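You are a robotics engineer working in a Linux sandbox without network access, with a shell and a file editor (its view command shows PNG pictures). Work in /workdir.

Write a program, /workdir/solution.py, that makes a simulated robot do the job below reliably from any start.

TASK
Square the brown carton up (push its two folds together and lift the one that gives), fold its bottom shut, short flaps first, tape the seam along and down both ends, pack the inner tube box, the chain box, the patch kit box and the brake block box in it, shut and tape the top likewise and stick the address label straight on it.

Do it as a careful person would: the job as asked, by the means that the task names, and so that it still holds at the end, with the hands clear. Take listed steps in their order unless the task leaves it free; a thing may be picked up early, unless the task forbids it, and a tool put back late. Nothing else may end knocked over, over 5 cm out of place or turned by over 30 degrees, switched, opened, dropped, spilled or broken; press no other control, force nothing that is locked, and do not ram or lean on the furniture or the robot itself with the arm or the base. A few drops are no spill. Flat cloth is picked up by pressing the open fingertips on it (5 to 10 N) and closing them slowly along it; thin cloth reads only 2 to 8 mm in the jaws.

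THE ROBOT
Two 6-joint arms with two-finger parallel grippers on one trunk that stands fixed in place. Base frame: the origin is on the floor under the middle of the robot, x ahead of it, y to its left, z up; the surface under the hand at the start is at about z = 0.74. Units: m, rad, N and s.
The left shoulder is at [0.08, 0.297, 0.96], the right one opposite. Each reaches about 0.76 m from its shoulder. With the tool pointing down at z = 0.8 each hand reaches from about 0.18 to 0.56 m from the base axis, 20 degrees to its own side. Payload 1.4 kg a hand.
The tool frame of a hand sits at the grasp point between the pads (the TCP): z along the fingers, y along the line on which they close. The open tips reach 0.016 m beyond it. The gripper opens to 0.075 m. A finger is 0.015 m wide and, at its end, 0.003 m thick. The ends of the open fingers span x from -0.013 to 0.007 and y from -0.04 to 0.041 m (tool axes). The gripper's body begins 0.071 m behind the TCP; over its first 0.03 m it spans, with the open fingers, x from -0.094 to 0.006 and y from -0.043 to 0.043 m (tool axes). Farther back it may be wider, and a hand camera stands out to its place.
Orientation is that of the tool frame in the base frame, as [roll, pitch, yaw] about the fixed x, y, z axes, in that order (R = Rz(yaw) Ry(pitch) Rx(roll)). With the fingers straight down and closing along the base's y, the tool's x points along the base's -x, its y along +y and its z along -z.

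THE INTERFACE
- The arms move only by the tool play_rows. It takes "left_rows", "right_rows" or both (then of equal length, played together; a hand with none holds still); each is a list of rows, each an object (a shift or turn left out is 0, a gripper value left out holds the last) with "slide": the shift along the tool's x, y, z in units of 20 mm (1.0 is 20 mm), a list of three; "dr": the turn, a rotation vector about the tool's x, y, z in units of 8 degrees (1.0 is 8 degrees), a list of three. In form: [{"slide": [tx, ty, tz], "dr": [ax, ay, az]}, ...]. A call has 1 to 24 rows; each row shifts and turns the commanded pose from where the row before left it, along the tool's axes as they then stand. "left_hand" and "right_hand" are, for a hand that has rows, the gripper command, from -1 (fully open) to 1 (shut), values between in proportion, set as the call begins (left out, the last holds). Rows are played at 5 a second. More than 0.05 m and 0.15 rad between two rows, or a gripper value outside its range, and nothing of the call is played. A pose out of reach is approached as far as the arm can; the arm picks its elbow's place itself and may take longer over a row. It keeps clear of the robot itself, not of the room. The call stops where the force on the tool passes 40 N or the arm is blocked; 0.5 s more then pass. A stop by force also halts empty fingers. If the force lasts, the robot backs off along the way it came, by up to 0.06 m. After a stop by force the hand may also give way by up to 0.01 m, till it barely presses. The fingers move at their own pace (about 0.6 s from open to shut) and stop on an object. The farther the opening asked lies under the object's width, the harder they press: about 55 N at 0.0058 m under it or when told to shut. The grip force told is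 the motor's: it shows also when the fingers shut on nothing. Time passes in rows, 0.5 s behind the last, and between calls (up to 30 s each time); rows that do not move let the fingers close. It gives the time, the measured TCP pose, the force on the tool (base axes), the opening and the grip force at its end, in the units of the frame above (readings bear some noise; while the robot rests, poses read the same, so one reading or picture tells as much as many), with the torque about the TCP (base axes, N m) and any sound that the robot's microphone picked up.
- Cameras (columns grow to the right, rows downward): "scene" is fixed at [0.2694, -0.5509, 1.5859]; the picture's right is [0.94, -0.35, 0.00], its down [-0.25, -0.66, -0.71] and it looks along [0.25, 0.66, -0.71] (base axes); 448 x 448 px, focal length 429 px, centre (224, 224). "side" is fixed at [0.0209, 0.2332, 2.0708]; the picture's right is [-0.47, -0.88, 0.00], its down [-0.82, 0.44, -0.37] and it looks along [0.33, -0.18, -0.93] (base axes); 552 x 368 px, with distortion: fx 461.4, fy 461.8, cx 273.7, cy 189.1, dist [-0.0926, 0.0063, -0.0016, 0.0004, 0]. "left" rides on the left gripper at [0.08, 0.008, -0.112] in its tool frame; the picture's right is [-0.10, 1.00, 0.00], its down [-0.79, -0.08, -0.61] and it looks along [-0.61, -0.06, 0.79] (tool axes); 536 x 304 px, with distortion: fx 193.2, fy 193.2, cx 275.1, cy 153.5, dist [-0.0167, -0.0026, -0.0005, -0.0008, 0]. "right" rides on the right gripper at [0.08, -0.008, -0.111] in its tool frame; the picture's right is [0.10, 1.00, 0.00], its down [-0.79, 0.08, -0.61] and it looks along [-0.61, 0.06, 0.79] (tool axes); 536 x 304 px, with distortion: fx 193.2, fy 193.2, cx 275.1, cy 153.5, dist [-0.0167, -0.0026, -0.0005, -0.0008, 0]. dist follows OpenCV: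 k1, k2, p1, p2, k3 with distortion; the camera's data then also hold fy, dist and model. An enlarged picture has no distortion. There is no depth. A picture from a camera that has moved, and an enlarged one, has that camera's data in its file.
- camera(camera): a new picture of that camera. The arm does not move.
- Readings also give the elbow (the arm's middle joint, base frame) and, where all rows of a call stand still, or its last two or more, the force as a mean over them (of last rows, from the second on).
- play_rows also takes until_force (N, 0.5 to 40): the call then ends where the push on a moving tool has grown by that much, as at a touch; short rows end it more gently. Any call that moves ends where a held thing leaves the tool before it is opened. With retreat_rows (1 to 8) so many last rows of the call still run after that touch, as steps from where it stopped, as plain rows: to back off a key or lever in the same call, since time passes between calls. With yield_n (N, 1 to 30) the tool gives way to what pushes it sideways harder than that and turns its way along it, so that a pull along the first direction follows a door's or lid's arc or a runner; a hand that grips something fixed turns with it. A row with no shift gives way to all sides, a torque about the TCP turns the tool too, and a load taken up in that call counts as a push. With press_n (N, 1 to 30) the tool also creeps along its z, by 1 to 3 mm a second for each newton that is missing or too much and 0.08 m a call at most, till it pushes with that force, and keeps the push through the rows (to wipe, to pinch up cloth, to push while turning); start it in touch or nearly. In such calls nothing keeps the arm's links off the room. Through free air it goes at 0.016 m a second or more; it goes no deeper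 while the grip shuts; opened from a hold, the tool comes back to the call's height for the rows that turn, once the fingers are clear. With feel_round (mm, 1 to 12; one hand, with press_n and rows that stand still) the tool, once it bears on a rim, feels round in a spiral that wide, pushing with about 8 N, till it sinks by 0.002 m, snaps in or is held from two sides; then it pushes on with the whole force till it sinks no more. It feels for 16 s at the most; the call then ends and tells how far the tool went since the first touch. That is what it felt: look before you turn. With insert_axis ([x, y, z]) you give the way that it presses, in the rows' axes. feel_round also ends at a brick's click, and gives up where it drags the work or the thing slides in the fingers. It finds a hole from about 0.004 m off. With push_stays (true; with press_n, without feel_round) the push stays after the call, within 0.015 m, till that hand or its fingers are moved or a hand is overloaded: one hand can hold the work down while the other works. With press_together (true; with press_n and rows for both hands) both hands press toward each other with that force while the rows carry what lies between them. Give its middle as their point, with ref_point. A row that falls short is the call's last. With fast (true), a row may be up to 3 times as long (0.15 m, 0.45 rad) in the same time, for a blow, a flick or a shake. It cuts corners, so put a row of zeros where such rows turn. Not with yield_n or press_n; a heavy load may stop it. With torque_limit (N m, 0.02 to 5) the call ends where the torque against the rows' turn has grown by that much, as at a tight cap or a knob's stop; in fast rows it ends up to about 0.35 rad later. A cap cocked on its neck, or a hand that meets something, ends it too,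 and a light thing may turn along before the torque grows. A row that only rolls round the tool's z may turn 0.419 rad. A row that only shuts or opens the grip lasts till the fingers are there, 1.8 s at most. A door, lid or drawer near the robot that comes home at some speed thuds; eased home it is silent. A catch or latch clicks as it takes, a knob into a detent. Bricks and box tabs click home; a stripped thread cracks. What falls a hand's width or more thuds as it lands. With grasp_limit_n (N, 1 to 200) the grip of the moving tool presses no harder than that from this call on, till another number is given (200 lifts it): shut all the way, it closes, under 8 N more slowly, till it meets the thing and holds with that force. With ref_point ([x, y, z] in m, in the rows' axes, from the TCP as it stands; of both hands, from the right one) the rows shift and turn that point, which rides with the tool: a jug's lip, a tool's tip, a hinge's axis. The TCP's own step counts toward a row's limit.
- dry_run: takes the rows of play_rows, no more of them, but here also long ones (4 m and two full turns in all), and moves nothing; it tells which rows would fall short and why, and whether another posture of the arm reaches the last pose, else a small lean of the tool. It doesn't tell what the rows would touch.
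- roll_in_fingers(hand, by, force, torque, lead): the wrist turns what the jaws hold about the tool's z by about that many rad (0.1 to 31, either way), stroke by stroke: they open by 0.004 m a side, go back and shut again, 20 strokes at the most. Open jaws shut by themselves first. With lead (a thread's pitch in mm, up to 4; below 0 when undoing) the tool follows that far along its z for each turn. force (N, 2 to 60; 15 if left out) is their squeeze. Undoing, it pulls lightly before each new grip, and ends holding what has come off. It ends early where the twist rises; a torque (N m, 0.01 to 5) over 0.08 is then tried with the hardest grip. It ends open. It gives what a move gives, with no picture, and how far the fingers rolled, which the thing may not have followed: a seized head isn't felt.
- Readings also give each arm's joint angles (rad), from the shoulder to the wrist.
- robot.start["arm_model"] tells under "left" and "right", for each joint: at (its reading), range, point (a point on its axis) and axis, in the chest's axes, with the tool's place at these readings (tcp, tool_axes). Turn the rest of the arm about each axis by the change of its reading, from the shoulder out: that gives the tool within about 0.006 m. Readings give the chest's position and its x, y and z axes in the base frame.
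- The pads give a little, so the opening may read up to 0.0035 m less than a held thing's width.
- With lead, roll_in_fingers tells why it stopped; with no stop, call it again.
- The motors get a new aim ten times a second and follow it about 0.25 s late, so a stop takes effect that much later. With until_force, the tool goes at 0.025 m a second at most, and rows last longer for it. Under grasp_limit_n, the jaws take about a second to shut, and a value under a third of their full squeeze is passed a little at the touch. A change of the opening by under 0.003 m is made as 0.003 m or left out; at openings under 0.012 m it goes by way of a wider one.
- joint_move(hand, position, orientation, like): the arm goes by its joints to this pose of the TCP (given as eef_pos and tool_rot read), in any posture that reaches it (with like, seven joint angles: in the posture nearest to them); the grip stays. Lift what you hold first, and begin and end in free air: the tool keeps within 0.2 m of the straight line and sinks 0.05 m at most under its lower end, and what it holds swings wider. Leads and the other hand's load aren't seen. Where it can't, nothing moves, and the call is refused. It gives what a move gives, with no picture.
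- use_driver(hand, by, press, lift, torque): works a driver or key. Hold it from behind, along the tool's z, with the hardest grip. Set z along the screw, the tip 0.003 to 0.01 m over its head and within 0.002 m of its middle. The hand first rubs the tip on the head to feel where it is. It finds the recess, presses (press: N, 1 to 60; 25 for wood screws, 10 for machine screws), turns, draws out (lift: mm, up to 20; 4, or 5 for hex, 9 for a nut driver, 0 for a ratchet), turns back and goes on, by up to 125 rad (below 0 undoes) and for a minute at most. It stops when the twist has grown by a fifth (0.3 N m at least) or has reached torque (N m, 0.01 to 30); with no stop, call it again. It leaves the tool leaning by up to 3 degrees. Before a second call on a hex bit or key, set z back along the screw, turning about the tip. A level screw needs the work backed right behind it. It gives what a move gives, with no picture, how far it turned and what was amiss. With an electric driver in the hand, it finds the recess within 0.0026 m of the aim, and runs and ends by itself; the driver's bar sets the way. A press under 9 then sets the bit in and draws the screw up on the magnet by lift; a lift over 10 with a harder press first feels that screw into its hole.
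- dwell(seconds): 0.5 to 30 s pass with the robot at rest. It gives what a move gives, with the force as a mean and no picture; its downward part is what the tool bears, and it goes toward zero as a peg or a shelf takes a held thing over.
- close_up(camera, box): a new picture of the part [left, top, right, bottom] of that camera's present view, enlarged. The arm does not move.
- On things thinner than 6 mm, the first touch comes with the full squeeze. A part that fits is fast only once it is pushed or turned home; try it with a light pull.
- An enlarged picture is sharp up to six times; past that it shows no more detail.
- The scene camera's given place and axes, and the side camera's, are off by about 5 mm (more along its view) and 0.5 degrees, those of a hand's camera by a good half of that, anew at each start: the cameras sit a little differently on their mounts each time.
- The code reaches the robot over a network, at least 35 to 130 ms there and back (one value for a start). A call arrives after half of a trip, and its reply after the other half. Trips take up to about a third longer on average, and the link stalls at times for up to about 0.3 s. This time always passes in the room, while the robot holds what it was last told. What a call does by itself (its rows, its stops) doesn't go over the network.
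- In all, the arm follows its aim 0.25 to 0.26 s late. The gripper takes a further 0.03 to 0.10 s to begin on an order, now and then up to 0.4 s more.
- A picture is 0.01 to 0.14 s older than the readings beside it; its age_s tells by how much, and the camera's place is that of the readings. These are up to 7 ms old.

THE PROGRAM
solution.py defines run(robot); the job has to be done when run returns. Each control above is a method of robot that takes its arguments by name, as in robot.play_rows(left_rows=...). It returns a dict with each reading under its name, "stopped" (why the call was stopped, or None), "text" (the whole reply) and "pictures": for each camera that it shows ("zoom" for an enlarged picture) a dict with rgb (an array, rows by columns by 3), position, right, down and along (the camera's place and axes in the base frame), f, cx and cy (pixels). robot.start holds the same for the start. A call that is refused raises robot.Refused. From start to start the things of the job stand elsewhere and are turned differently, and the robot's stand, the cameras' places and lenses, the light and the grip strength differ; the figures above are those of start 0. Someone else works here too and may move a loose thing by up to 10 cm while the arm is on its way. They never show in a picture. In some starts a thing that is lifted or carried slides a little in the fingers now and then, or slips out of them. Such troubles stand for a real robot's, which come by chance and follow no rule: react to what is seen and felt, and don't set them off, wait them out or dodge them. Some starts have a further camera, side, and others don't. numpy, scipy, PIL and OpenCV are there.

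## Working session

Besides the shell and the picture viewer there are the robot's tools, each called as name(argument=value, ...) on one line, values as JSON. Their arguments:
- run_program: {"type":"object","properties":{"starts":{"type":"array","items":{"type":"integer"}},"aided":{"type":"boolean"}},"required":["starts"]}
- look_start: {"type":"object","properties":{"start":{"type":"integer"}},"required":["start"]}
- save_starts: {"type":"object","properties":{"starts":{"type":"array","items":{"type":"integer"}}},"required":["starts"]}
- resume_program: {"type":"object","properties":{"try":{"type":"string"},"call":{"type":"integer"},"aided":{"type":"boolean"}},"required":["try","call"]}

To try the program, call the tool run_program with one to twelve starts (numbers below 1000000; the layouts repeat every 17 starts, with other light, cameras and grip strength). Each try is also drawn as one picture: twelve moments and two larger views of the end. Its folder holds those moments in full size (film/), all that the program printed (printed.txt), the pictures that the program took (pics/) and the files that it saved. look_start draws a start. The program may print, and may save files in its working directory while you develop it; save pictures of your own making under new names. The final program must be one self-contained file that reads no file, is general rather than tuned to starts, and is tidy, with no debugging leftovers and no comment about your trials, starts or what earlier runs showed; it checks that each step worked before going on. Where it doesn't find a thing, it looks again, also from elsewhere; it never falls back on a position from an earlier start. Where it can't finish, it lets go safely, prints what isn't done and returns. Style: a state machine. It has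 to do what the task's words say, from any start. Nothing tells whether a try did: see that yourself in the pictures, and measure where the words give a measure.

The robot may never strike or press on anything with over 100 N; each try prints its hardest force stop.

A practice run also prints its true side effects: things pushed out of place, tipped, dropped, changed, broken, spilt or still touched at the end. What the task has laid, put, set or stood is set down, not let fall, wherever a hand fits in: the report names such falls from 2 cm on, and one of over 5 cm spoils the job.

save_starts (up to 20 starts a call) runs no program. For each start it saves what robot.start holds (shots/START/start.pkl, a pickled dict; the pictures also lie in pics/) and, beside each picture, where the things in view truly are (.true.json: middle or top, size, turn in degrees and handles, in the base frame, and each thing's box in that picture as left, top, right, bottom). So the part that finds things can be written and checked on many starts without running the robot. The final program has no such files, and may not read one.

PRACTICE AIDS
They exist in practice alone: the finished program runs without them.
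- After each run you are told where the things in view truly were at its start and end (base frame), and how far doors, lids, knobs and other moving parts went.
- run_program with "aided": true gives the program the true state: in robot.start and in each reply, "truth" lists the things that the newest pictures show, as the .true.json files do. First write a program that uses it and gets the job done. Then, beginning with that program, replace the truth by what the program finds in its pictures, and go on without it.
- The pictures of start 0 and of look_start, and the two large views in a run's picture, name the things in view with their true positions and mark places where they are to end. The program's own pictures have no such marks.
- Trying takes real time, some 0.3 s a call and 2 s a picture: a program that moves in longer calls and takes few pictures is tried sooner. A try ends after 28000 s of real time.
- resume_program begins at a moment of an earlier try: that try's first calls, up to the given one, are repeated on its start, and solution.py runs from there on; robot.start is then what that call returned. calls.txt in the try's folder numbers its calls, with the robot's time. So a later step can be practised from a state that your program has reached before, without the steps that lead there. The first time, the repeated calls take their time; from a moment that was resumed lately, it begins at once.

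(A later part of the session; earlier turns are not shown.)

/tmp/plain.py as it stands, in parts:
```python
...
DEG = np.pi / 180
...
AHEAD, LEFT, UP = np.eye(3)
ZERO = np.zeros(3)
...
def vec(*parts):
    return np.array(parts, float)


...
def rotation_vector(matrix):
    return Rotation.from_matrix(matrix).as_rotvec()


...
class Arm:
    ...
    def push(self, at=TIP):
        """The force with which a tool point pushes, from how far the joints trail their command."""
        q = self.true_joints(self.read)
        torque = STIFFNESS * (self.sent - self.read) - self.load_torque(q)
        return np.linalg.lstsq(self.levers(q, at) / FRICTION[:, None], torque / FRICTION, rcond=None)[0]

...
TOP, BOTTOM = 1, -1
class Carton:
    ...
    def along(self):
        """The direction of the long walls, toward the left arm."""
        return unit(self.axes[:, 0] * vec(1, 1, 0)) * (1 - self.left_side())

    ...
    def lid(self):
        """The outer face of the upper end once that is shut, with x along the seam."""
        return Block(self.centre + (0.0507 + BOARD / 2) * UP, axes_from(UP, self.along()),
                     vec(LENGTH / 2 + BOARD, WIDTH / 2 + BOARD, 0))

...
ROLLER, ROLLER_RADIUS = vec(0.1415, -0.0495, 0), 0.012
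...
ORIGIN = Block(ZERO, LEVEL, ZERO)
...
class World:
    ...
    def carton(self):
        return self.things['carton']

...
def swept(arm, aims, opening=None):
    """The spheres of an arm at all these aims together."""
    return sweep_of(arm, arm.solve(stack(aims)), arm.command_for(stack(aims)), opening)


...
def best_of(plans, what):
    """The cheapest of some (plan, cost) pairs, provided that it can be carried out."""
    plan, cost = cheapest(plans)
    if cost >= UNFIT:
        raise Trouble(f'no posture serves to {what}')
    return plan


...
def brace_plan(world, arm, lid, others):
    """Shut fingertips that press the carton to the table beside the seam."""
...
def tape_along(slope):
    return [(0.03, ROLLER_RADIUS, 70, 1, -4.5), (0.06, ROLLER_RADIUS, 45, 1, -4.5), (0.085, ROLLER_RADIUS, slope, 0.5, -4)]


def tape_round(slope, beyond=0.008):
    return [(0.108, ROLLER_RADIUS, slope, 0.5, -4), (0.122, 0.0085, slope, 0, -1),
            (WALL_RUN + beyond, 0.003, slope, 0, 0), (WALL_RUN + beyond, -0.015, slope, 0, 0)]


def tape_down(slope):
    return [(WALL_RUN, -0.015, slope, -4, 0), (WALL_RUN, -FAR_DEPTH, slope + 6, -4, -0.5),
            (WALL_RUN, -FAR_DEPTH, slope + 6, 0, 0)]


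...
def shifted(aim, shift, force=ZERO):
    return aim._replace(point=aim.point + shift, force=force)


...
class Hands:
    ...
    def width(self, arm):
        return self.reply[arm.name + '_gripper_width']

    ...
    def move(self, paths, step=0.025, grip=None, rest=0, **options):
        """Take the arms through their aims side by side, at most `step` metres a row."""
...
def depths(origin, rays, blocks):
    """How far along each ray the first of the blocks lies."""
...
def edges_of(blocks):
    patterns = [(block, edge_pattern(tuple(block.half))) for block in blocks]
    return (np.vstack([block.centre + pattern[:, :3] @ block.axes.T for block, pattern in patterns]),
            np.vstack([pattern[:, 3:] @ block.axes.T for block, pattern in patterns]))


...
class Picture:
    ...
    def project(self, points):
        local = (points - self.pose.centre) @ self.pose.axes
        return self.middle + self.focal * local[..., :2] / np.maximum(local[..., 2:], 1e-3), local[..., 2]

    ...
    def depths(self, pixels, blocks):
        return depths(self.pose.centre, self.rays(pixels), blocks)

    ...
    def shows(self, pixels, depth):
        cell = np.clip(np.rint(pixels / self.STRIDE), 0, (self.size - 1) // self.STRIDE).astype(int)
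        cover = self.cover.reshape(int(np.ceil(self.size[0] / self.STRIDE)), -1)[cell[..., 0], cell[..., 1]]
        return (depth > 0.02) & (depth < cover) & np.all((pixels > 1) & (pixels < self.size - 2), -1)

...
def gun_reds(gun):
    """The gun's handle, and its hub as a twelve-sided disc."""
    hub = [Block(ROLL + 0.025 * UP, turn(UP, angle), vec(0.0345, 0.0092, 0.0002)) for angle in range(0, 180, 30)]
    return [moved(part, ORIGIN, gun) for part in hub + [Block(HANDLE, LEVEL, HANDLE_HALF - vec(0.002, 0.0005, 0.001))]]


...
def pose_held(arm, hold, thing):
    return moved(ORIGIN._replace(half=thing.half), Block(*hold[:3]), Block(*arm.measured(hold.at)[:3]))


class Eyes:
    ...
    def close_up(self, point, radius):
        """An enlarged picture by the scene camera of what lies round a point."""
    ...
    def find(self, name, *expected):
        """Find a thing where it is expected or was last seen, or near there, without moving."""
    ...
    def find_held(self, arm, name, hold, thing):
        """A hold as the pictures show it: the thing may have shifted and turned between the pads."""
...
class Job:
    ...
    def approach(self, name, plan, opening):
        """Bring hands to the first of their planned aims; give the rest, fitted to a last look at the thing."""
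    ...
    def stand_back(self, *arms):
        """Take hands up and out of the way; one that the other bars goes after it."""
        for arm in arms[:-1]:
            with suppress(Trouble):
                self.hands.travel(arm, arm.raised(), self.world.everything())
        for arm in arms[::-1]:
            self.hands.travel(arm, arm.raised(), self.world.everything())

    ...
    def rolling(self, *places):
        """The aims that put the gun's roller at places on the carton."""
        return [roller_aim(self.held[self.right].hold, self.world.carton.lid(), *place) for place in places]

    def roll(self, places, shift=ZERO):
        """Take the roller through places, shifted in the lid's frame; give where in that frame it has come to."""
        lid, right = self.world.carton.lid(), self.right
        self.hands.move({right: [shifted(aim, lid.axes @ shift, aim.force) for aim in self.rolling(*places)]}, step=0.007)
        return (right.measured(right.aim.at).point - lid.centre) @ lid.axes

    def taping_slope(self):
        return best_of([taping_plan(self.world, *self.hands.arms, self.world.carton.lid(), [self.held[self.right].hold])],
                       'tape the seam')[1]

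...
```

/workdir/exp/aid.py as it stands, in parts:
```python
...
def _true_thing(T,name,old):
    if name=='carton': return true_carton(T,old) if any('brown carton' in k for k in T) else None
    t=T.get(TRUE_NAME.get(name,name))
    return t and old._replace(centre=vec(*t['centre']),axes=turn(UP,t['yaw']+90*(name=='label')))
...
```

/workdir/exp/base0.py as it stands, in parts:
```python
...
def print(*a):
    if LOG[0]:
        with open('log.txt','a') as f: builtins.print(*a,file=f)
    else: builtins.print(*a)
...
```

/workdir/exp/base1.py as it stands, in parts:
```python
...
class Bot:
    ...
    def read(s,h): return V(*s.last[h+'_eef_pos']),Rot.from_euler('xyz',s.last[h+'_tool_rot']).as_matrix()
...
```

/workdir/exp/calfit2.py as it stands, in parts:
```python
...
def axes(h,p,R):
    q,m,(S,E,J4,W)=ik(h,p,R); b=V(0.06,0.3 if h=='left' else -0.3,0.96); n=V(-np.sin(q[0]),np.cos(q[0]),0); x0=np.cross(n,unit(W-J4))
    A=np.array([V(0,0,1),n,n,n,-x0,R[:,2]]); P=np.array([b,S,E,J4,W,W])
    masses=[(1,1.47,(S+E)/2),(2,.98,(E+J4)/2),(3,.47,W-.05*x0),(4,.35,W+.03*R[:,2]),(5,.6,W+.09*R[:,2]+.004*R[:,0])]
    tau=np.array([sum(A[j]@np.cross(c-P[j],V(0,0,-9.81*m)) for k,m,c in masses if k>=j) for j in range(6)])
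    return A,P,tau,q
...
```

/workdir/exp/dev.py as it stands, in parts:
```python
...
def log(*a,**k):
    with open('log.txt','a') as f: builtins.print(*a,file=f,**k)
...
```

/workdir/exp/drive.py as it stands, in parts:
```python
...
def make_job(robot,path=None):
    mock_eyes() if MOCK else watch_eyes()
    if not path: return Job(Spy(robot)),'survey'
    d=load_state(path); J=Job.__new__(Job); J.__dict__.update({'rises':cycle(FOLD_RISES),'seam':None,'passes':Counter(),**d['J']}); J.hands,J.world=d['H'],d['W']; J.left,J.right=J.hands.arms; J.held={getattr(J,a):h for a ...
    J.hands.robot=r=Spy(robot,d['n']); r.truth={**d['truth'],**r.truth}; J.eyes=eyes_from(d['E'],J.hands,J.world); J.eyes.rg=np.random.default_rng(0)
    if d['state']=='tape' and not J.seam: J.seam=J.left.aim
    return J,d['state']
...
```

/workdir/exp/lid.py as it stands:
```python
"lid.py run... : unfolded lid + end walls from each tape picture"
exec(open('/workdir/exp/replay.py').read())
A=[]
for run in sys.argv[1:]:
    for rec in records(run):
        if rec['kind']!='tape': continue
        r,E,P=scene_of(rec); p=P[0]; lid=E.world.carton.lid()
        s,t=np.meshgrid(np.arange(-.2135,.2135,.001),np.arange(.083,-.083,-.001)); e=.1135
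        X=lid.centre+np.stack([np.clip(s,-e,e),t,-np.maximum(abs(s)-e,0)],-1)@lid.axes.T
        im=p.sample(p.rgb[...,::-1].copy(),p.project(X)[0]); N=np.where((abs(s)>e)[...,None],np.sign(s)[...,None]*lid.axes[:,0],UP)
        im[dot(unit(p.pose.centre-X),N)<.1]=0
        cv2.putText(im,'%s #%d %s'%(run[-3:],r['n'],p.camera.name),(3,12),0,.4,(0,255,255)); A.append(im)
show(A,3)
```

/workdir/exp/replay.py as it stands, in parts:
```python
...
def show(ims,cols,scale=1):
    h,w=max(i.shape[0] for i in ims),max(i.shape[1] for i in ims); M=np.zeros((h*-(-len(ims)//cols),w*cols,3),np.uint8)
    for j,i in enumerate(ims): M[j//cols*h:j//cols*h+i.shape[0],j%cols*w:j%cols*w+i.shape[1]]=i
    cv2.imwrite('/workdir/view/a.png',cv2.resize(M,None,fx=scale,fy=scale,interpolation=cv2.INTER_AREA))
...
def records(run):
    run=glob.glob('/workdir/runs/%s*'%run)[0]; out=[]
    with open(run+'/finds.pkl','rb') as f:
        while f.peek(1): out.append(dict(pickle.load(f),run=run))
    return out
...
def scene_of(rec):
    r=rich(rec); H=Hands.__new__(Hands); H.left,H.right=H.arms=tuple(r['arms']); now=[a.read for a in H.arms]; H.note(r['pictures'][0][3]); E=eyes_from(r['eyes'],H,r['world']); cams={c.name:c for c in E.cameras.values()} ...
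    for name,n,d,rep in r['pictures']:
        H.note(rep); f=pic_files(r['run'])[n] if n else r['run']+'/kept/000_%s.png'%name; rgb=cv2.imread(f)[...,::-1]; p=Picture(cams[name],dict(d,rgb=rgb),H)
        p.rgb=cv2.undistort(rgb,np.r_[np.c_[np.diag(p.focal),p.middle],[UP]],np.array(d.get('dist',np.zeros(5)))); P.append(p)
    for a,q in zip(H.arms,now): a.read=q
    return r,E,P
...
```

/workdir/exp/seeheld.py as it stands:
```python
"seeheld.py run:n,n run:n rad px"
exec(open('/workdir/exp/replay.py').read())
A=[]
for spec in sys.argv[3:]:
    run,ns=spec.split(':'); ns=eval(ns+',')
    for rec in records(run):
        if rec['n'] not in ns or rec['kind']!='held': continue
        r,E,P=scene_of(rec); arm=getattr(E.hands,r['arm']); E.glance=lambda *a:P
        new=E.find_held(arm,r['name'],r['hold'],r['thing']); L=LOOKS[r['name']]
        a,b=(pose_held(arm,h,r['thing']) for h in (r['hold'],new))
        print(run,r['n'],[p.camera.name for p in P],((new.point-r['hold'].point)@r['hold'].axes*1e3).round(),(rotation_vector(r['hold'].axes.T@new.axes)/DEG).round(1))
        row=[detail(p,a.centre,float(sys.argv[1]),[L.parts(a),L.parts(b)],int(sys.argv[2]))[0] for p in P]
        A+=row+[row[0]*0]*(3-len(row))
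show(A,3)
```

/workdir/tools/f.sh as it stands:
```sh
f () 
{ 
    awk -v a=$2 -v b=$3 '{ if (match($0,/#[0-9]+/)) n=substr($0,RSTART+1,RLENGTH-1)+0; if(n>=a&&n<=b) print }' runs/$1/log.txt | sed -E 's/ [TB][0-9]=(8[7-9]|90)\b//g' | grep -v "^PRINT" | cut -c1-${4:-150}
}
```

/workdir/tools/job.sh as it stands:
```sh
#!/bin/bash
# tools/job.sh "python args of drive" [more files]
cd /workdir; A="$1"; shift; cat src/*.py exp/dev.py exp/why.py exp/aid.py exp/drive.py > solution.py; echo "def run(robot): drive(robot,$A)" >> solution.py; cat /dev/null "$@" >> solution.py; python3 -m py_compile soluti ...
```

```bash
cd /workdir; cat >> exp/aid.py <<'EOF'
def true_roller(T,arm,hold,carton):
    "believed and true roller in the believed/true lid frame, mm"
    g=pose_held(arm,hold,ORIGIN); t=T.get('red tape gun'); c=_true_thing(T,'carton',carton); lid=carton.lid(); b=(g.centre+g.axes@ROLLER-lid.centre)@lid.axes
    if not t or not c: return b*1e3,b*np.nan
    h=g.axes@vec(-.0945,-.017,0); e0=vec(*t['centre'])-g.centre; w=np.cross(h,vec(*t['handles'][0])-t['centre'])/(h@h); r=g.axes@ROLLER
    return b*1e3,(g.centre+e0+r+np.cross(w,r)-c.lid().centre)@c.lid().axes*1e3
EOF
cat > /tmp/t.py <<'EOF'
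exec(open('/workdir/exp/replay.py').read())
for run in sys.argv[1:]:
  hold=None
  for rec in records(run):
    if rec['kind']=='held' and rec['name']=='gun' or rec.get('who')=='tape_far_end':
        r,E,P=scene_of(rec); arm=E.hands.right
        if rec['kind']=='held':
            if pose_held(arm,r['hold'],ORIGIN).axes[2,2]>.5: continue
            E.glance=lambda *a:P; hold0=r['hold']; hold=E.find_held(arm,'gun',hold0,r['thing'])
        if hold is None: continue
        b0,t=true_roller(r['truth'],arm,hold0,E.world.carton); b,t=true_roller(r['truth'],arm,hold,E.world.carton)
        print(run[-3:],r['n'],r['kind'],'true',t.round(),'prior err',(b0-t).round(),'fit err',(b-t).round())
EOF
ls -d runs/*/kept; OMP_NUM_THREADS=1 python3 /tmp/t.py 107_start104 107_start106 107_start107 104_start105 104_start106
```

```text
runs/107_start104/kept
runs/107_start106/kept
runs/107_start107/kept
104 437 held true [-138.    0.  -47.] prior err [-6. -1.  4.] fit err [2. 2. 3.]
104 450 sight true [-11.  -2.  12.] prior err [-6. -0.  1.] fit err [3. 2. 2.]
104 460 sight true [84. -3. 12.] prior err [-2.  4.  2.] fit err [ 3.  7. -5.]
104 954 held true [-143.   -3.  -46.] prior err [0. 0. 3.] fit err [ 6.  8. -0.]
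104 967 sight true [-15. -10.  12.] prior err [-1.  3.  1.] fit err [ 5. 11. -1.]
104 976 sight true [ 84. -10.  14.] prior err [ 4.  4. -1.] fit err [ 6. 12. -7.]
106 282 held true [-144.    6.  -53.] prior err [-3. -8.  7.] fit err [ 2. -6.  4.]
106 293 sight true [-14.   3.  12.] prior err [ 1. -6.  6.] fit err [ 6. -4.  4.]
106 301 sight true [80.  4. 14.] prior err [ 7. -2.  1.] fit err [ 5. -0. -4.]
106 764 held true [-147.    2.  -52.] prior err [ 1. -4.  7.] fit err [ 8. 15.  0.]
106 775 sight true [-22. -16.  12.] prior err [1. 1. 4.] fit err [10. 20. -1.]
106 782 sight true [ 83. -17.  13.] prior err [9. 1. 3.] fit err [ 9. 20. -8.]
106 1025 held true [-146.    3.  -51.] prior err [-0. -5.  6.] fit err [ 9. 13.  0.]
106 1036 sight true [-23. -17.  12.] prior err [1. 1. 4.] fit err [11. 18.  0.]
106 1046 sight true [ 80. -18.  13.] prior err [7. 1. 3.] fit err [10. 19. -7.]
106 1218 held true [-147.    1.  -51.] prior err [-3. -3.  5.] fit err [  4. -16.   6.]
106 1281 held true [-144.    2.  -49.] prior err [-1. -3.  5.] fit err [  4. -14.   6.]
106 1473 held true [-145.    7.  -47.] prior err [-1. -9.  6.] fit err [ 0. -7.  2.]
106 1483 sight true [-15.   1.  11.] prior err [-0. -3.  3.] fit err [ 1. -1. -1.]
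106 1493 sight true [83. -3. 13.] prior err [ 6. -0.  1.] fit err [ 2.  1. -2.]
106 1778 held true [-144.    1.  -50.] prior err [-1. -4.  6.] fit err [5. 3. 2.]
106 1791 sight true [-14.  -9.  12.] prior err [-0. -1.  4.] fit err [7. 7. 1.]
106 1800 sight true [77. -7. 12.] prior err [7. 0. 3.] fit err [ 8.  7. -4.]
107 278 held true [-147.    2.  -48.] prior err [ 5. -3.  6.] fit err [4. 4. 0.]
107 288 sight true [-16.  -8.  12.] prior err [6. 2. 6.] fit err [ 7.  9. -0.]
107 296 sight true [82. -9. 12.] prior err [ 9.  4. -2.] fit err [ 4. 11. -5.]
107 735 held true [-147.    1.  -49.] prior err [ 1. -1.  4.] fit err [ 7. -4.  5.]
107 747 sight true [-20.   0.  12.] prior err [1. 1. 3.] fit err [ 7. -1.  4.]
107 757 sight true [80.  2. 13.] prior err [ 5.  1. -1.] fit err [ 9. -2. -5.]Traceback (most recent call last):
  File "/tmp/t.py", line 6, in <module>
    r,E,P=scene_of(rec); arm=E.hands.right
          ~~~~~~~~^^^^^
  File "<string>", line 33, in scene_of
KeyError: 58
```

```bash
cd /workdir
cat > /tmp/x.py <<'EOF'
def run(robot):
    J,_=make_job(robot,'/workdir/runs/107_start107/state743.pkl'); H,W,left,right=J.hands,J.world,J.left,J.right
    def tell(tag):
        J.eyes.close_up(W.carton.centre+vec(0,.1,.1),.25); b,t=true_roller(H.robot.now,right,J.held[right].hold,W.carton); c=_true_thing(H.robot.now,'carton',W.carton)
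        log('#%d'%H.robot.n,tag,'bel',b.round(),'true',t.round(),'F',right.push(right.aim.at).round(1),'w %.4f'%H.width(right),[c.flaps[k,TOP] for k in range(4)])
    carton,slope=W.carton,J.taping_slope()
    H.move({left: [shifted(left.aim, ZERO), shifted(left.aim, 0.03 * UP + 0.05 * carton.along())]}, step=0.012)
    J.stand_back(left); J.eyes.find('carton')
    felt = np.clip(J.roll(tape_along(slope))[2] - ROLLER_RADIUS + 0.003, -0.008, 0.008) * UP; tell('along')
    (over, brace), = J.approach('carton', lambda carton: {left: best_of([brace_plan(W, left, carton.lid(), swept(right, J.rolling(*tape_round(slope), *tape_down(slope))))], 'brace the carton')}, 0)
    H.move({left: [shifted(brace, ZERO), brace]}, step=0.006); tell('braced'); log((brace.point-W.carton.lid().centre)@W.carton.lid().axes)
    for p in [(0.096, ROLLER_RADIUS, slope, 0.5, -4)]+tape_round(slope)+tape_down(slope):
        J.roll([p],felt); tell(np.round(p,3))
EOF
tools/job.sh "None" /tmp/x.py
```

```text
(no output)
```

resume_program(try="107_start107", call=743, aided=true)

```text
start 107: the program ran to its end; ended at 1252 s after 30 calls; force stops 0; side effects: spares carton back top is still touched; spares gun is still touched; picture: runs/108_start107/film.png
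truly, at the start (base frame, m): brown carton middle [0.415, -0.051, 0.742], turned -88.0 degrees; inner tube box middle [0.331, 0.156, 0.761], turned -46.0 degrees; brown carton inside top [0.371, -0.052, 0.823], turned -88.0 degrees; chain box middle [0.324, 0.282, 0.755], turned 25.0 degrees; patch kit box middle [0.446, 0.122, 0.752], turned -42.0 degrees; brake block box middle [0.469, 0.213, 0.755], turned -114.0 degrees; address label middle [0.585, 0.239, 0.815], turned -120.0 degrees; brown carton left bottom flap middle [0.327, -0.024, 0.748], turned to 0.0 degrees (shut 90.0, open 0.0); brown carton front bottom flap middle [0.324, -0.054, 0.742], turned to 0.0 degrees (shut 90.0, open 0.0); brown carton left wall middle [0.414, -0.021, 0.748], turned to 2.0 degrees (shut 90.0, open 0.0); brown carton back bottom flap middle [0.33, -0.214, 0.751], turned to 0.0 degrees (shut 90.0, open 0.0); brown carton right bottom flap middle [0.335, -0.244, 0.745], turned to -0.0 degrees (shut 90.0, open 0.0); brown carton back wall middle [0.422, -0.21, 0.751], turned to 178.0 degrees (shut 90.0, open 0.0); brown carton left top flap middle [0.501, -0.017, 0.748], turned to 0.0 degrees (shut 90.0, open 0.0); brown carton front top flap middle [0.507, -0.047, 0.742], turned to 0.0 degrees (shut 90.0, open 0.0); brown carton right wall middle [0.423, -0.241, 0.745], turned to 2.0 degrees (shut 90.0, open 0.0)
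truly, at the end (base frame, m): brown carton middle [0.486, -0.096, 0.792], turned -96.0 degrees; inner tube box middle [0.398, -0.138, 0.768], turned -95.0 degrees; brown carton inside top [0.405, -0.088, 0.748], turned -96.0 degrees; chain box middle [0.408, -0.033, 0.762], turned -96.0 degrees; patch kit box middle [0.399, -0.143, 0.801], turned -95.0 degrees; brake block box middle [0.405, -0.038, 0.792], turned 85.0 degrees; address label middle [0.585, 0.239, 0.815], turned -120.0 degrees; brown carton left top flap middle [0.412, -0.017, 0.839], turned to 90.0 degrees (shut 90.0, open 0.0); brown carton back top flap middle [0.364, -0.085, 0.843], turned to 90.3 degrees (shut 90.0, open 0.0); red tape gun middle [0.427, 0.123, 0.906], turned -95.0 degrees; brown carton back wall middle [0.324, -0.081, 0.792], turned to 90.3 degrees (shut 90.0, open 0.0); brown carton left wall middle [0.416, 0.023, 0.792], turned to 89.7 degrees (shut 90.0, open 0.0); brown carton front top flap middle [0.446, -0.092, 0.843], turned to 90.2 degrees (shut 90.0, open 0.0); brown carton left bottom flap middle [0.412, -0.017, 0.745], turned to 89.7 degrees (shut 90.0, open 0.0); brown carton back bottom flap middle [0.364, -0.085, 0.742], turned to 90.0 degrees (shut 90.0, open 0.0); brown carton right top flap middle [0.398, -0.159, 0.839], turned to 90.0 degrees (shut 90.0, open 0.0)
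truly, parts that move: brown carton left bottom flap turns from 90 (shut) to 0 (open) degrees: 0 at the start, 0 to 117.2 on the way, 89.7 at the end; brown carton front bottom flap turns from 90 (shut) to 0 (open) degrees: 0 at the start, 0 to 90.3 on the way, 90 at the end; brown carton left wall turns from 90 (shut) to 0 (open) degrees: 2 at the start, 2 to 135 on the way, 89.7 at the end; brown carton back bottom flap turns from 90 (shut) to 0 (open) degrees: 0 at the start, 0 to 90.3 on the way, 90 at the end; brown carton right bottom flap turns from 90 (shut) to 0 (open) degrees: -0 at the start, -0 to 115.8 on the way, 89.7 at the end; brown carton back wall turns from 90 (shut) to 0 (open) degrees: 178 at the start, 45 to 178 on the way, 90.3 at the end; brown carton left top flap turns from 90 (shut) to 0 (open) degrees: 0 at the start, 0 to 109.8 on the way, 90 at the end; brown carton front top flap turns from 90 (shut) to 0 (open) degrees: 0 at the start, -3.7 to 90.3 on the way, 90.2 at the end
```

```bash
cd /workdir; cat runs/108*/log.txt | cut -c1-200
```

```text
#747 run carton 0.405 -0.089 0.792 u84 z1.00 th90 T0=90 B0=90 T1=90 B1=90 T2=90 B2=90 T3=90 B3=90 | off 3 sl 1.93/0.02 0s -4 +2 +0 yaw+0.8 th+1  
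   #748 None ['heard: rip, rip, rip, rip']
   #749 None ['heard: rip']
#750 along bel [89. -0.  8.] true [80.  1. 12.] F [-0.  -0.9 -4.1] w 0.0219 [90.0, 90.3, 90, 90.3]
#755 run carton 0.405 -0.088 0.792 u84 z1.00 th90 T0=90 B0=90 T1=90 B1=90 T2=90 B2=90 T3=90 B3=90 | off 1 sl 3.67/0.04 0s -3 +1 +0 yaw+0.9 th+0  
#757 braced bel [89.  1.  8.] true [80.  3. 12.] F [ 0.2 -1.  -4.3] w 0.0219 [90.0, 90.2, 90.0, 90.2]
[ 0.06   0.048 -0.   ]
#759 [ 0.096  0.012 30.     0.5   -4.   ] bel [99. -1.  8.] true [89.  1. 13.] F [-0.1 -0.7 -4.3] w 0.0219 [90.0, 90.2, 90.0, 90.2]
#761 [ 0.108  0.012 30.     0.5   -4.   ] bel [111.  -1.   8.] true [102.  -1.  13.] F [-0.1 -0.7 -4.3] w 0.0219 [90.0, 90.3, 90.0, 90.2]
#763 [ 0.122  0.008 30.     0.    -1.   ] bel [123.   1.   7.] true [113.   3.  11.] F [ 0.3 -1.4 -1.9] w 0.0219 [90.0, 90.3, 90.0, 90.2]
#765 [ 0.134  0.003 30.     0.     0.   ] bel [133.   2.   5.] true [122.   3.  10.] F [ 0.5 -1.8 -1.6] w 0.0219 [90.0, 90.3, 90.0, 90.2]
#767 [ 0.134 -0.015 30.     0.     0.   ] bel [133.   2. -11.] true [126.   2.  -7.] F [ 0.6 -1.8 -2.2] w 0.0219 [90.0, 90.3, 90.0, 90.2]
   #768 None ['heard: snap, rip']
#769 [ 0.126 -0.015 30.    -4.     0.   ] bel [129.  -1. -17.] true [125.   1. -16.] F [-0.  -6.  -1.5] w 0.0219 [90.0, 90.3, 90.0, 90.2]
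   #770 None ['heard: rip, snap, rip']
#771 [ 0.126 -0.06  36.    -4.    -0.5  ] bel [129.  -4. -63.] true [125.  -2. -64.] F [-0.2 -4.7 -2.6] w 0.0219 [90.0, 90.3, 90.0, 90.2]
#773 [ 0.126 -0.06  36.     0.     0.   ] bel [132.  -4. -61.] true [125.  -2. -61.] F [-0.  -0.6 -2.1] w 0.0219 [90.0, 90.3, 90.0, 90.2]
```

```bash
cd /workdir; cat > /tmp/t.py <<'EOF'
exec(open('/workdir/exp/replay.py').read())
A=[]
for run in sys.argv[1:]:
  for rec in records(run):
    if rec['kind']=='held' and rec['name']=='gun':
        r,E,P=scene_of(rec); arm=E.hands.right; h0=r['hold']; up=pose_held(arm,h0,ORIGIN).axes[2,2]>.5
        P=[p for p in P if p.camera.name=='right']; E.glance=lambda *a:P; h=E.find_held(arm,'gun',h0,r['thing'])
        g0,g=(pose_held(arm,x,ORIGIN) for x in(h0,h))
        print(run[-3:],r['n'],'lying' if up else 'TAPE ','flip' if h0.point[0]==-.06 or abs(h0.point[0]+.06)<.012 else 'norm',((h.point-h0.point)@h0.axes*1e3).round(),(rotation_vector(h0.axes.T@h.axes)/DEG).round(1),'roller',((g.centre+g.axes@ROLLER-g0.centre-g0.axes@ROLLER)@g0.axes*1e3).round())
        if r['n'] in(437,282,735,61):
            p=P[0]; im=cv2.resize(p.rgb[:,140:400,::-1],None,fx=2,fy=2)
            for B,c in((gun_reds(g0),(0,255,255)),):
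                u,d=p.project(edges_of(B)[0])
                for q in u[p.shows(u,d)&(d<p.depths(u,B)+.002)]: cv2.circle(im,tuple(np.int32((q-(140,0)+.5)*2)),1,c,-1)
            A.append(im[:480])
show(A,2)
EOF
OMP_NUM_THREADS=1 python3 /tmp/t.py 107_start104 107_start106 107_start107
```

```text
104 61 lying norm [ 1.  0. -2.] [ 0.1 -0.   0. ] roller [ 1. -0. -2.]
104 220 lying norm [ 4.  4. -3.] [ 0.3 -0.1  1. ] roller [ 5. -0. -4.]
104 305 lying norm [ 4.  1. -2.] [ 0.1  0.4 -0.1] roller [ 4. -1. -1.]
104 437 TAPE  flip [ 1. -1. -0.] [-0.1  0.7 -1.9] roller [-2. -7. -2.]
104 471 lying flip [ 1. -0. -1.] [0.1 1.3 0.4] roller [-1.  1. -6.]
104 675 lying norm [ 3. -2. -2.] [ 0.2  1.1 -1.3] roller [ 2. -4.  2.]
104 954 TAPE  flip [1. 0. 1.] [ 0.1  3.  -1.4] roller [-2. -5. -9.]
104 987 lying flip [ 2.  0. -1.] [0.2 3.2 0.1] roller [ -2.   1. -11.]
104 1028 lying norm [ 5.  2. -3.] [ 0.1  0.3 -0. ] roller [ 5. -2. -2.]
106 59 lying norm [ 2.  2. -2.] [ 0.2 -1.3  0.4] roller [ 2. -1. -7.]
106 282 TAPE  flip [-2. -0.  0.] [-0.3  0.8 -0.8] roller [ 1. -3. -3.]
106 313 lying flip [ 0. -0.  0.] [-0.   1.4  0.3] roller [-0.  1. -5.]
106 764 TAPE  flip [-3. -1.  1.] [ 0.   3.3 -0.6] roller [  2.  -3. -11.]
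106 794 lying flip [ 2. -1. -6.] [0.1 0.8 0.6] roller [-2.  1. -9.]
106 1025 TAPE  flip [-1. -2.  2.] [-0.   2.2 -1. ] roller [ 1. -5. -6.]
106 1058 lying flip [ 1. -1. -4.] [0.2 1.  0.8] roller [-0.  2. -8.]
106 1218 TAPE  flip [-1. -0.  1.] [ 0.   3.3 -1. ] roller [ -0.  -4. -10.]
106 1225 lying flip [-1.  0. -3.] [ 0.2 -2.3 -0. ] roller [1. 0. 5.]
106 1281 TAPE  flip [ 0. -0.  0.] [ 0.1  3.3 -0.4] roller [ -1.  -2. -11.]
106 1288 lying flip [-2. -1. -4.] [ 0.1 -2.4  0.4] roller [2. 1. 5.]
106 1473 TAPE  flip [-4.  0. -1.] [0.1 1.9 0. ] roller [ 4.  0. -8.]
106 1503 lying flip [ 1. -0. -0.] [ 0.1 -0.5  0.1] roller [-1.  0.  1.]
106 1778 TAPE  flip [-1. -0.  1.] [ 0.   2.8 -0.8] roller [ 1. -3. -9.]
106 1812 lying flip [ 1. -1.  1.] [0.2 2.1 0.9] roller [-1.  2. -7.]
106 1868 lying norm [ 5.  2. -1.] [ 0.2 -1.9 -0.2] roller [ 4. -3. -9.]
107 58 lying norm [3. 1. 1.] [0.2 2.6 0.8] roller [ 3.  2. 11.]
107 278 TAPE  flip [-2.  1. -1.] [-0.1 -0.5 -0.1] roller [2. 0. 0.]
107 324 lying flip [ 3.  0. -4.] [ 0.1  1.9 -0.3] roller [ -4.  -0. -10.]
107 735 TAPE  flip [ 0. -0. -0.] [-0.  -0.  -0.8] roller [-1. -3. -0.]
107 769 lying flip [-2.  1. -1.] [ 0.1 -0.4  0.5] roller [2. 3. 1.]
107 815 lying norm [ 2. -1. -0.] [-0.1 -1.2 -1.3] roller [ 1. -4. -5.]
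```

View /workdir/view/a.png

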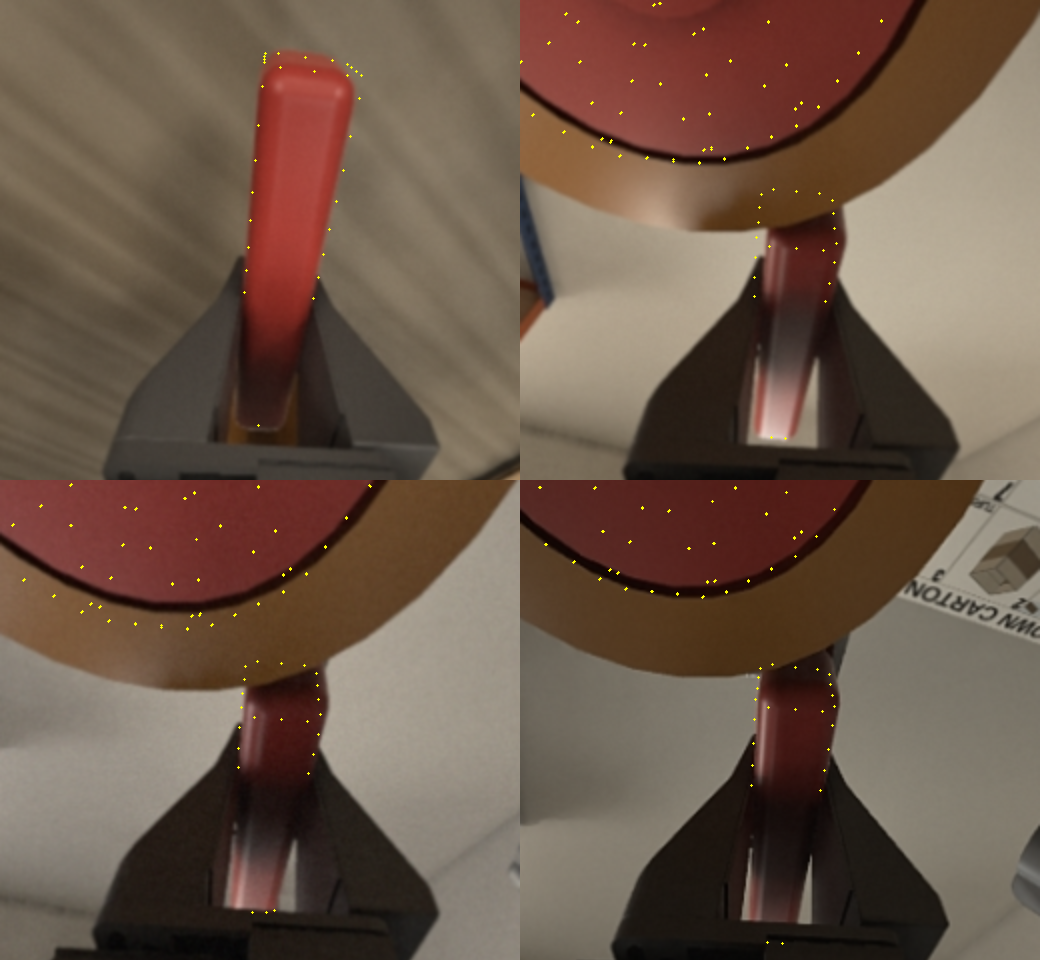

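```bash
cd /workdir; source tools/f.sh; f 107_start106 796 1770 135 | grep -v "roll #\|gains\|heard\|^[lr] \[\|felt\| gun \[\|held gun\|box \[" | sed -E 's/ z1.00//; s/ cpu=[0-9]+//; s/ 0\.79[0-9]//' ; grep -n -A8 "def sprung_back" src/35_holds.py
```

```text
=== #809 check_tape t=1258 
#813 check_tape carton 0.397 -0.082 u83 th89 T1=52 T3=53 | off 1 sl 2.04/0.03 0s -3 -1 +0 yaw+0.6 th+1 T1+38 T3+37 <<<<38
#853 check_tape carton 0.400 -0.043 u87 th89 T1=52 | off 47 lslr 12.53/0.78 2s -3 -1 +0 yaw+0.7 th+1 T3-38 <<<<38
TROUBLE the tape does not hold the flaps #853 ['check_tape:2406']
=== #853 take_stock t=1381 
#870 take_stock carton 0.400 -0.043 u87 th89 T1=52 T3=52 | off 1 lslr 14.79/0.44 3s -3 -1 +0 yaw+0.2 th+0  
=== #870 fold_long_flaps t=1426 
#878 pinch carton 0.398 -0.043 u86 th89 T1=54 T3=53 | off 2 slr 3.11/0.10 1s -3 -2 +0 yaw+1.1 th+1 T2-3 
#884 fold_long_flaps carton 0.397 -0.044 u86 th89 T1=52 T3=65 | off 5 sr 2.64/0.09 0s -4 -2 +0 yaw+0.6 th+0 T2-3 
#892 pinch carton 0.397 -0.044 u86 th89 T1=52 T3=65 | off 4 slr 4.32/0.14 0s -2 -1 +0 yaw-0.3 th+0 T0+5 T3+6 
#900 fold_long_flaps carton 0.398 -0.044 u85 th89 T1=41 T3=65 | off 3 slr 4.44/0.17 1s -2 -0 +0 yaw-0.6 th-0 T0+6 T2+4 T3+6
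=== #900 hold_seam t=1472 
#917 hold_seam carton 0.397 -0.044 u84 th89 | off 3 slr 4.19/0.09 0s -3 -1 +0 yaw+0.4 th-0  
=== #917 tape t=1500 
TROUBLE no posture serves to take the gun #917 ['tape:2357', 'take_gun:2053', 'approach:1964', 'plan:2050', 'best_of:601']
taping_plan right 14005 of 13: 4:joints[ 71  91  14 -27 -66 -80]; 4:[0.02 0.   0.88] sph55/58 -3mm; 4:trunk* sph55/58 -2mm; 5:joints[ 7
taping_plan right 6569 of 10: 0:joints[ 43  -2 167 -91 -47 -21]; 1:joints[ 46   2 164 -93 -50 -23]; 2:joints[ 47   2 163 -96 -47 -17]
=== #917 take_stock t=1500 
#938 take_stock carton 0.397 -0.045 u84 th89 T1=52 | off 1 lslr 14.84/0.40 2s -2 -1 +0 yaw+0.1 th+0 T3-38 <<<<38
=== #938 stand_up t=1560 
#947 carry carton 0.398 -0.045 u84 th89 T1=52 T3=53 | off 1 slr 5.28/0.19 1s -2 -2 +0 yaw+0.4 th+0  
#953 carry carton 0.401 -0.079 u83 th89 T1=52 T3=52 | off 5 slr 5.27/0.24 1s -1 -3 +0 yaw+0.6 th+1  
=== #953 fold_long_flaps t=1588 
#960 pinch carton 0.399 -0.079 u82 th89 T1=57 T3=52 | off 4 slr 5.08/0.21 1s -1 -2 +0 yaw+0.6 th+1  
#967 fold_long_flaps carton 0.397 -0.080 u81 th89 T1=52 T3=65 | off 6 slr 4.58/0.20 1s -3 -2 +0 yaw+0.5 th+1 T3-3 
#974 pinch carton 0.397 -0.080 u81 th89 T1=52 T3=65 | off 2 slr 4.62/0.12 1s -2 -2 +0 yaw+0.1 th+0 T3-5 
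#982 fold_long_flaps carton 0.397 -0.081 u81 th89 T1=42 T3=65 | off 1 slr 4.59/0.15 0s -2 -1 +0 yaw-0.1 th-0 T0+6 T2+5 T3-3
=== #982 hold_seam t=1627 
#1000 hold_seam carton 0.398 -0.081 u81 th89 | off 2 slr 4.55/0.08 0s -3 -1 +0 yaw+0.4 th+1  
=== #1000 tape t=1656 
#1022 tape carton 0.398 -0.082 u81 th89 | off 3 sl 3.90/0.10 0s -3 -0 +0 yaw-0.4 th+1  
=== #1033 tape_far_end t=1703 
#1036 tape_far_end carton 0.398 -0.082 u81 th89 | off 4 s 1.50/0.06 0s -4 -2 +0 yaw+0.6 th+0  
#1046 tape_far_end carton 0.398 -0.082 u81 th89 T1=53 | off 2 sl 2.25/0.03 0s -3 -1 +0 yaw+0.3 th+1 T1+37 <<<<37
=== #1073 check_tape t=1778 
#1076 check_tape carton 0.398 -0.081 u81 th89 T1=53 T3=53 | off 0 s 1.82/0.03 0s -3 -1 +0 yaw+0.5 th+1 T1+37 T3+37 <<<<37
#1117 check_tape carton 0.322 -0.141 u135 th89 T1=42 T3=53 | off 77 lslr 12.82/2.25 2s +36 +84 +0 yaw-34.2 th-0 T1+48 T3+37
=== #1117 stand_up t=1902 
#1126 carry carton 0.291 -0.112 u125 th89 T3=53 | off 133 slr 6.66/0.09 1s -1 -3 +0 yaw+0.3 th-0 T3+37 <<<<37
#1133 carry carton 0.291 -0.112 u125 th89 T3=52 | off 1 slr 4.95/0.18 0s -0 -3 +0 yaw+0.4 th-1 T3+38 <<<<38
#1139 carry carton 0.400 -0.081 u83 th89 | off 6 slr 4.93/0.24 1s -3 -2 +0 yaw+0.9 th-0  
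=== #1139 check_tape t=1944 
#1142 check_tape carton 0.400 -0.081 u83 th89 T1=52 T3=52 | off 3 s 1.83/0.04 0s -3 -0 +0 yaw+0.3 th+1 T1+38 T3+38 <<<<38
#1182 check_tape carton 0.379 -0.142 u109 th89 T1=50 T3=52 | off 15 lslr 12.13/1.35 2s +25 +60 +0 yaw-20.9 th+0 T1+40 T3+38
=== #1182 hold_seam t=2069 
#1194 hold_seam carton 0.378 -0.142 u109 th89 T1=50 T3=53 | off 104 sl 2.56/0.05 0s -2 -2 +0 yaw-0.1 th-0 T1+40 T3+37 <<<<4
=== #1194 tape t=2087 
#1215 tape carton 0.374 -0.137 u109 th89 T1=50 T3=53 | off 6 sl 2.61/0.05 0s -1 -3 +0 yaw-0.1 th-1 T1+40 T3+37 <<<<40
TROUBLE the gun has turned in the fingers #1218 ['tape:2362']
=== #1218 retrieve_gun t=2124 
=== #1258 tape t=2199 
#1278 tape carton 0.374 -0.137 u109 th89 T1=50 T3=52 | off 1 sl 2.57/0.04 0s -2 -3 +0 yaw-0.2 th-1 T1+40 T3+38 <<<<40
TROUBLE no posture serves to tape the seam #1281 ['tape:2363', 'taping_slope:2350', 'best_of:601']
brace_plan left 7580 of 2: 1:arm* sph47/49 -13mm
brace_plan left 7579 of 2: 1:arm* sph47/49 -7mm
=== #1281 take_stock t=2235 
#1326 take_stock carton 0.347 -0.169 u136 th89 T1=51 T3=53 | off 7 lslr 12.93/1.19 3s +26 +34 +0 yaw-26.3 th-2 T1+39 T3+37 
=== #1326 check_tape t=2320 
#1327 check_tape carton 0.347 -0.169 u136 th89 T1=51 T3=53 | off 91 s 1.85/0.02 0s -2 -1 +0 yaw+0.2 th-0 T1+39 T3+37 <<<<39
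#1367 check_tape carton 0.335 -0.247 u121 th89 T1=53 T3=44 | off 33 lslr 11.74/1.38 2s +19 +53 +0 yaw+19.6 th-0 T1+37 T3+46
=== #1367 stand_up t=2434 
#1378 carry carton 0.335 -0.236 u124 th89 T1=52 T3=44 | off 69 slr 6.22/0.11 0s +2 +0 +0 yaw+2.6 th-1 T1+38 T3+46 <<<<46
#1386 carry carton 0.335 -0.236 u124 th89 T1=52 | off 6 slr 5.47/0.12 1s +1 -2 +0 yaw+0.8 th-1 T1+38 <<<<38
#1393 carry carton 0.410 -0.086 u81 th89 T1=52 | off 17 slr 5.00/0.21 1s -3 -2 +0 yaw+0.9 th+0 T1+38 <<<<38
=== #1393 check_tape t=2478 
#1397 check_tape carton 0.410 -0.086 u81 th89 T1=52 T3=44 | off 1 sl 2.08/0.05 0s -3 -1 +0 yaw+0.5 th+1 T1+38 T3+46 <<<<46
#1437 check_tape carton 0.397 -0.091 u94 th89 T1=53 T3=52 | off 10 lslr 12.97/0.66 2s +15 +3 +0 yaw-9.9 th-0 T1+37 T3+38 <<
=== #1437 hold_seam t=2601 
#1450 hold_seam carton 0.397 -0.091 u94 th89 T1=53 | off 35 sl 3.21/0.09 0s -3 +0 +0 yaw-0.2 th+1 T1+37 <<<<37
=== #1450 tape t=2620 
#1470 tape carton 0.397 -0.091 u94 th89 T1=53 | off 0 sl 3.22/0.09 0s -3 +0 +0 yaw-0.4 th+1 T1+37 <<<<37
=== #1480 tape_far_end t=2667 
#1483 tape_far_end carton 0.397 -0.091 u94 th89 T1=40 | off 2 s 1.46/0.02 0s -4 -1 +0 yaw-0.1 th+1 T1+50 <<<<50
#1493 tape_far_end carton 0.397 -0.091 u94 th89 T1=46 | off 1 sl 3.21/0.09 0s -3 -1 +0 yaw+0.1 th+0 T1+44 <<<<44
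   #1494 stopped in row 14 (left hand): the force on the tool passed its limit at 44 N (the readings are from after the stop); the comm
TROUBLE a move was cut short: stopped in row 14 (left hand): the force on the tool passed its limit at 44 N (the readings are from afte
=== #1496 take_stock t=2702 
#1540 take_stock carton 0.385 -0.155 u132 th89 T1=53 T3=51 | off 31 lslr 11.84/1.83 3s +19 +65 +0 yaw-25.9 th-0 T1+37 T3+39
=== #1540 check_tape t=2791 
#1542 check_tape carton 0.385 -0.155 u132 th89 T1=53 T3=51 | off 116 sl 2.18/0.02 0s -3 -1 +0 yaw+0.5 th+0 T1+37 T3+39 <<<<
#1582 check_tape carton 0.375 -0.180 u144 th89 T1=53 T3=41 | off 1 lslr 13.32/0.77 2s +8 +23 +0 yaw-12.5 th-1 T1+37 T3+49 <
=== #1582 stand_up t=2900 
#1589 carry carton 0.375 -0.180 u144 th89 T1=53 T3=41 | off 48 slr 5.92/0.14 1s -1 -1 +0 yaw+0.3 th-2 T1+37 T3+49 <<<<49
#1597 carry carton 0.375 -0.180 u144 th89 T1=53 T3=41 | off 2 slr 4.70/0.14 0s +0 +0 +0 yaw+0.0 th-2 T1+37 T3+49 <<<<49
#1604 carry carton 0.400 -0.076 u82 th89 T1=52 | off 7 slr 4.60/0.27 1s -3 -3 +0 yaw+0.7 th-1 T1+38 <<<<38
=== #1604 check_tape t=2938 
#1608 check_tape carton 0.400 -0.075 u81 th89 T1=52 T3=41 | off 2 sl 2.15/0.06 0s -4 -2 +0 yaw+0.4 th+1 T1+38 T3+49 <<<<49
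#1648 check_tape carton 0.375 -0.115 u119 th89 T1=53 T3=53 | off 31 lslr 13.51/1.35 2s +12 +45 +0 yaw-26.3 th+1 T3-10 <<<<8
TROUBLE the tape does not hold the flaps #1648 ['check_tape:2406']
=== #1648 take_stock t=3062 
#1665 take_stock carton 0.375 -0.117 u120 th89 T1=48 T3=53 | off 94 lslr 14.14/0.39 2s -1 +0 +0 yaw-1.1 th-0 T1+3 
=== #1665 stand_up t=3104 
#1671 carry carton 0.375 -0.117 u120 th89 T1=48 T3=53 | off 4 slr 5.29/0.18 0s +1 -0 +0 yaw+0.2 th-1  
#1677 carry carton 0.397 -0.076 u84 th89 T1=48 T3=52 | off 5 slr 5.35/0.20 1s +1 -2 +0 yaw+0.1 th+0  
=== #1677 fold_long_flaps t=3131 
#1685 pinch carton 0.393 -0.075 u82 th89 T1=55 T3=52 | off 8 slr 4.70/0.19 0s -1 -2 +0 yaw+0.9 th+1  
#1692 fold_long_flaps carton 0.393 -0.075 u81 th89 T1=77 T3=66 | off 5 slr 4.15/0.16 1s -3 -1 +0 yaw+0.7 th+1 T1+13 T3+24 <
TROUBLE no posture serves to bend a flap #1692 ['fold_long_flaps:2312', 'pinch:2295', 'approach:1964', '<lambda>:2295', 'best_of:601']
pinch_plan left 7587 of 8: 0:[0.41 0.03 0.79] sph9/49 -12mm; 0:[ 0.47 -0.09  0.79] sph9/49 -7mm; 1:[0.41 0.03 0.79] sph9/49 -12mm; 2:[0
pinch_plan left 7587 of 8: 0:[0.41 0.03 0.79] sph9/49 -12mm; 0:[ 0.47 -0.09  0.79] sph9/49 -7mm; 1:[0.41 0.03 0.79] sph9/49 -12mm; 2:[0
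=== #1692 take_stock t=3152 
#1713 take_stock carton 0.405 -0.078 u87 th89 T1=53 T3=48 | off 25 lslr 14.04/0.41 3s -2 -1 +0 yaw+0.3 th+1  
=== #1713 fold_long_flaps t=3208 
#1719 pinch carton 0.405 -0.078 u88 th89 T1=53 T3=48 | off 2 slr 3.25/0.11 0s -2 -1 +0 yaw+0.8 th+1  
#1726 fold_long_flaps carton 0.405 -0.078 u87 th89 T1=52 T3=66 | off 2 slr 3.12/0.07 1s -3 -2 +0 yaw+0.7 th+1 T0+4 
#1734 pinch carton 0.405 -0.078 u87 th89 T1=52 T3=66 | off 2 slr 3.76/0.15 1s -4 -2 +0 yaw+0.1 th+0 T2-3 
#1742 fold_long_flaps carton 0.404 -0.076 u87 th89 T1=42 T3=66 | off 1 slr 3.43/0.17 1s -3 -2 +0 yaw+0.1 th-0 T2-3 
=== #1742 hold_seam t=3247 
#1757 hold_seam carton 0.404 -0.076 u87 th89 | off 2 slr 4.35/0.09 0s -3 -1 +0 yaw+0.3 th+0  
=== #1757 tape t=3266 
34:def sprung_back(carton):
35-    """The carton as it is likely to be once nothing holds it."""
36-    if not carton.upper_end():
37-        return opened(carton, max(2, carton.corner - 60))
38-    end = carton.upper_end()
39-    free = LONG_SIDES if carton.is_shut(60) else range(4)
40-    return carton.changed(flaps={(side, end): 0.56 * carton.flaps[side, end] for side in free})
41-
42-
```

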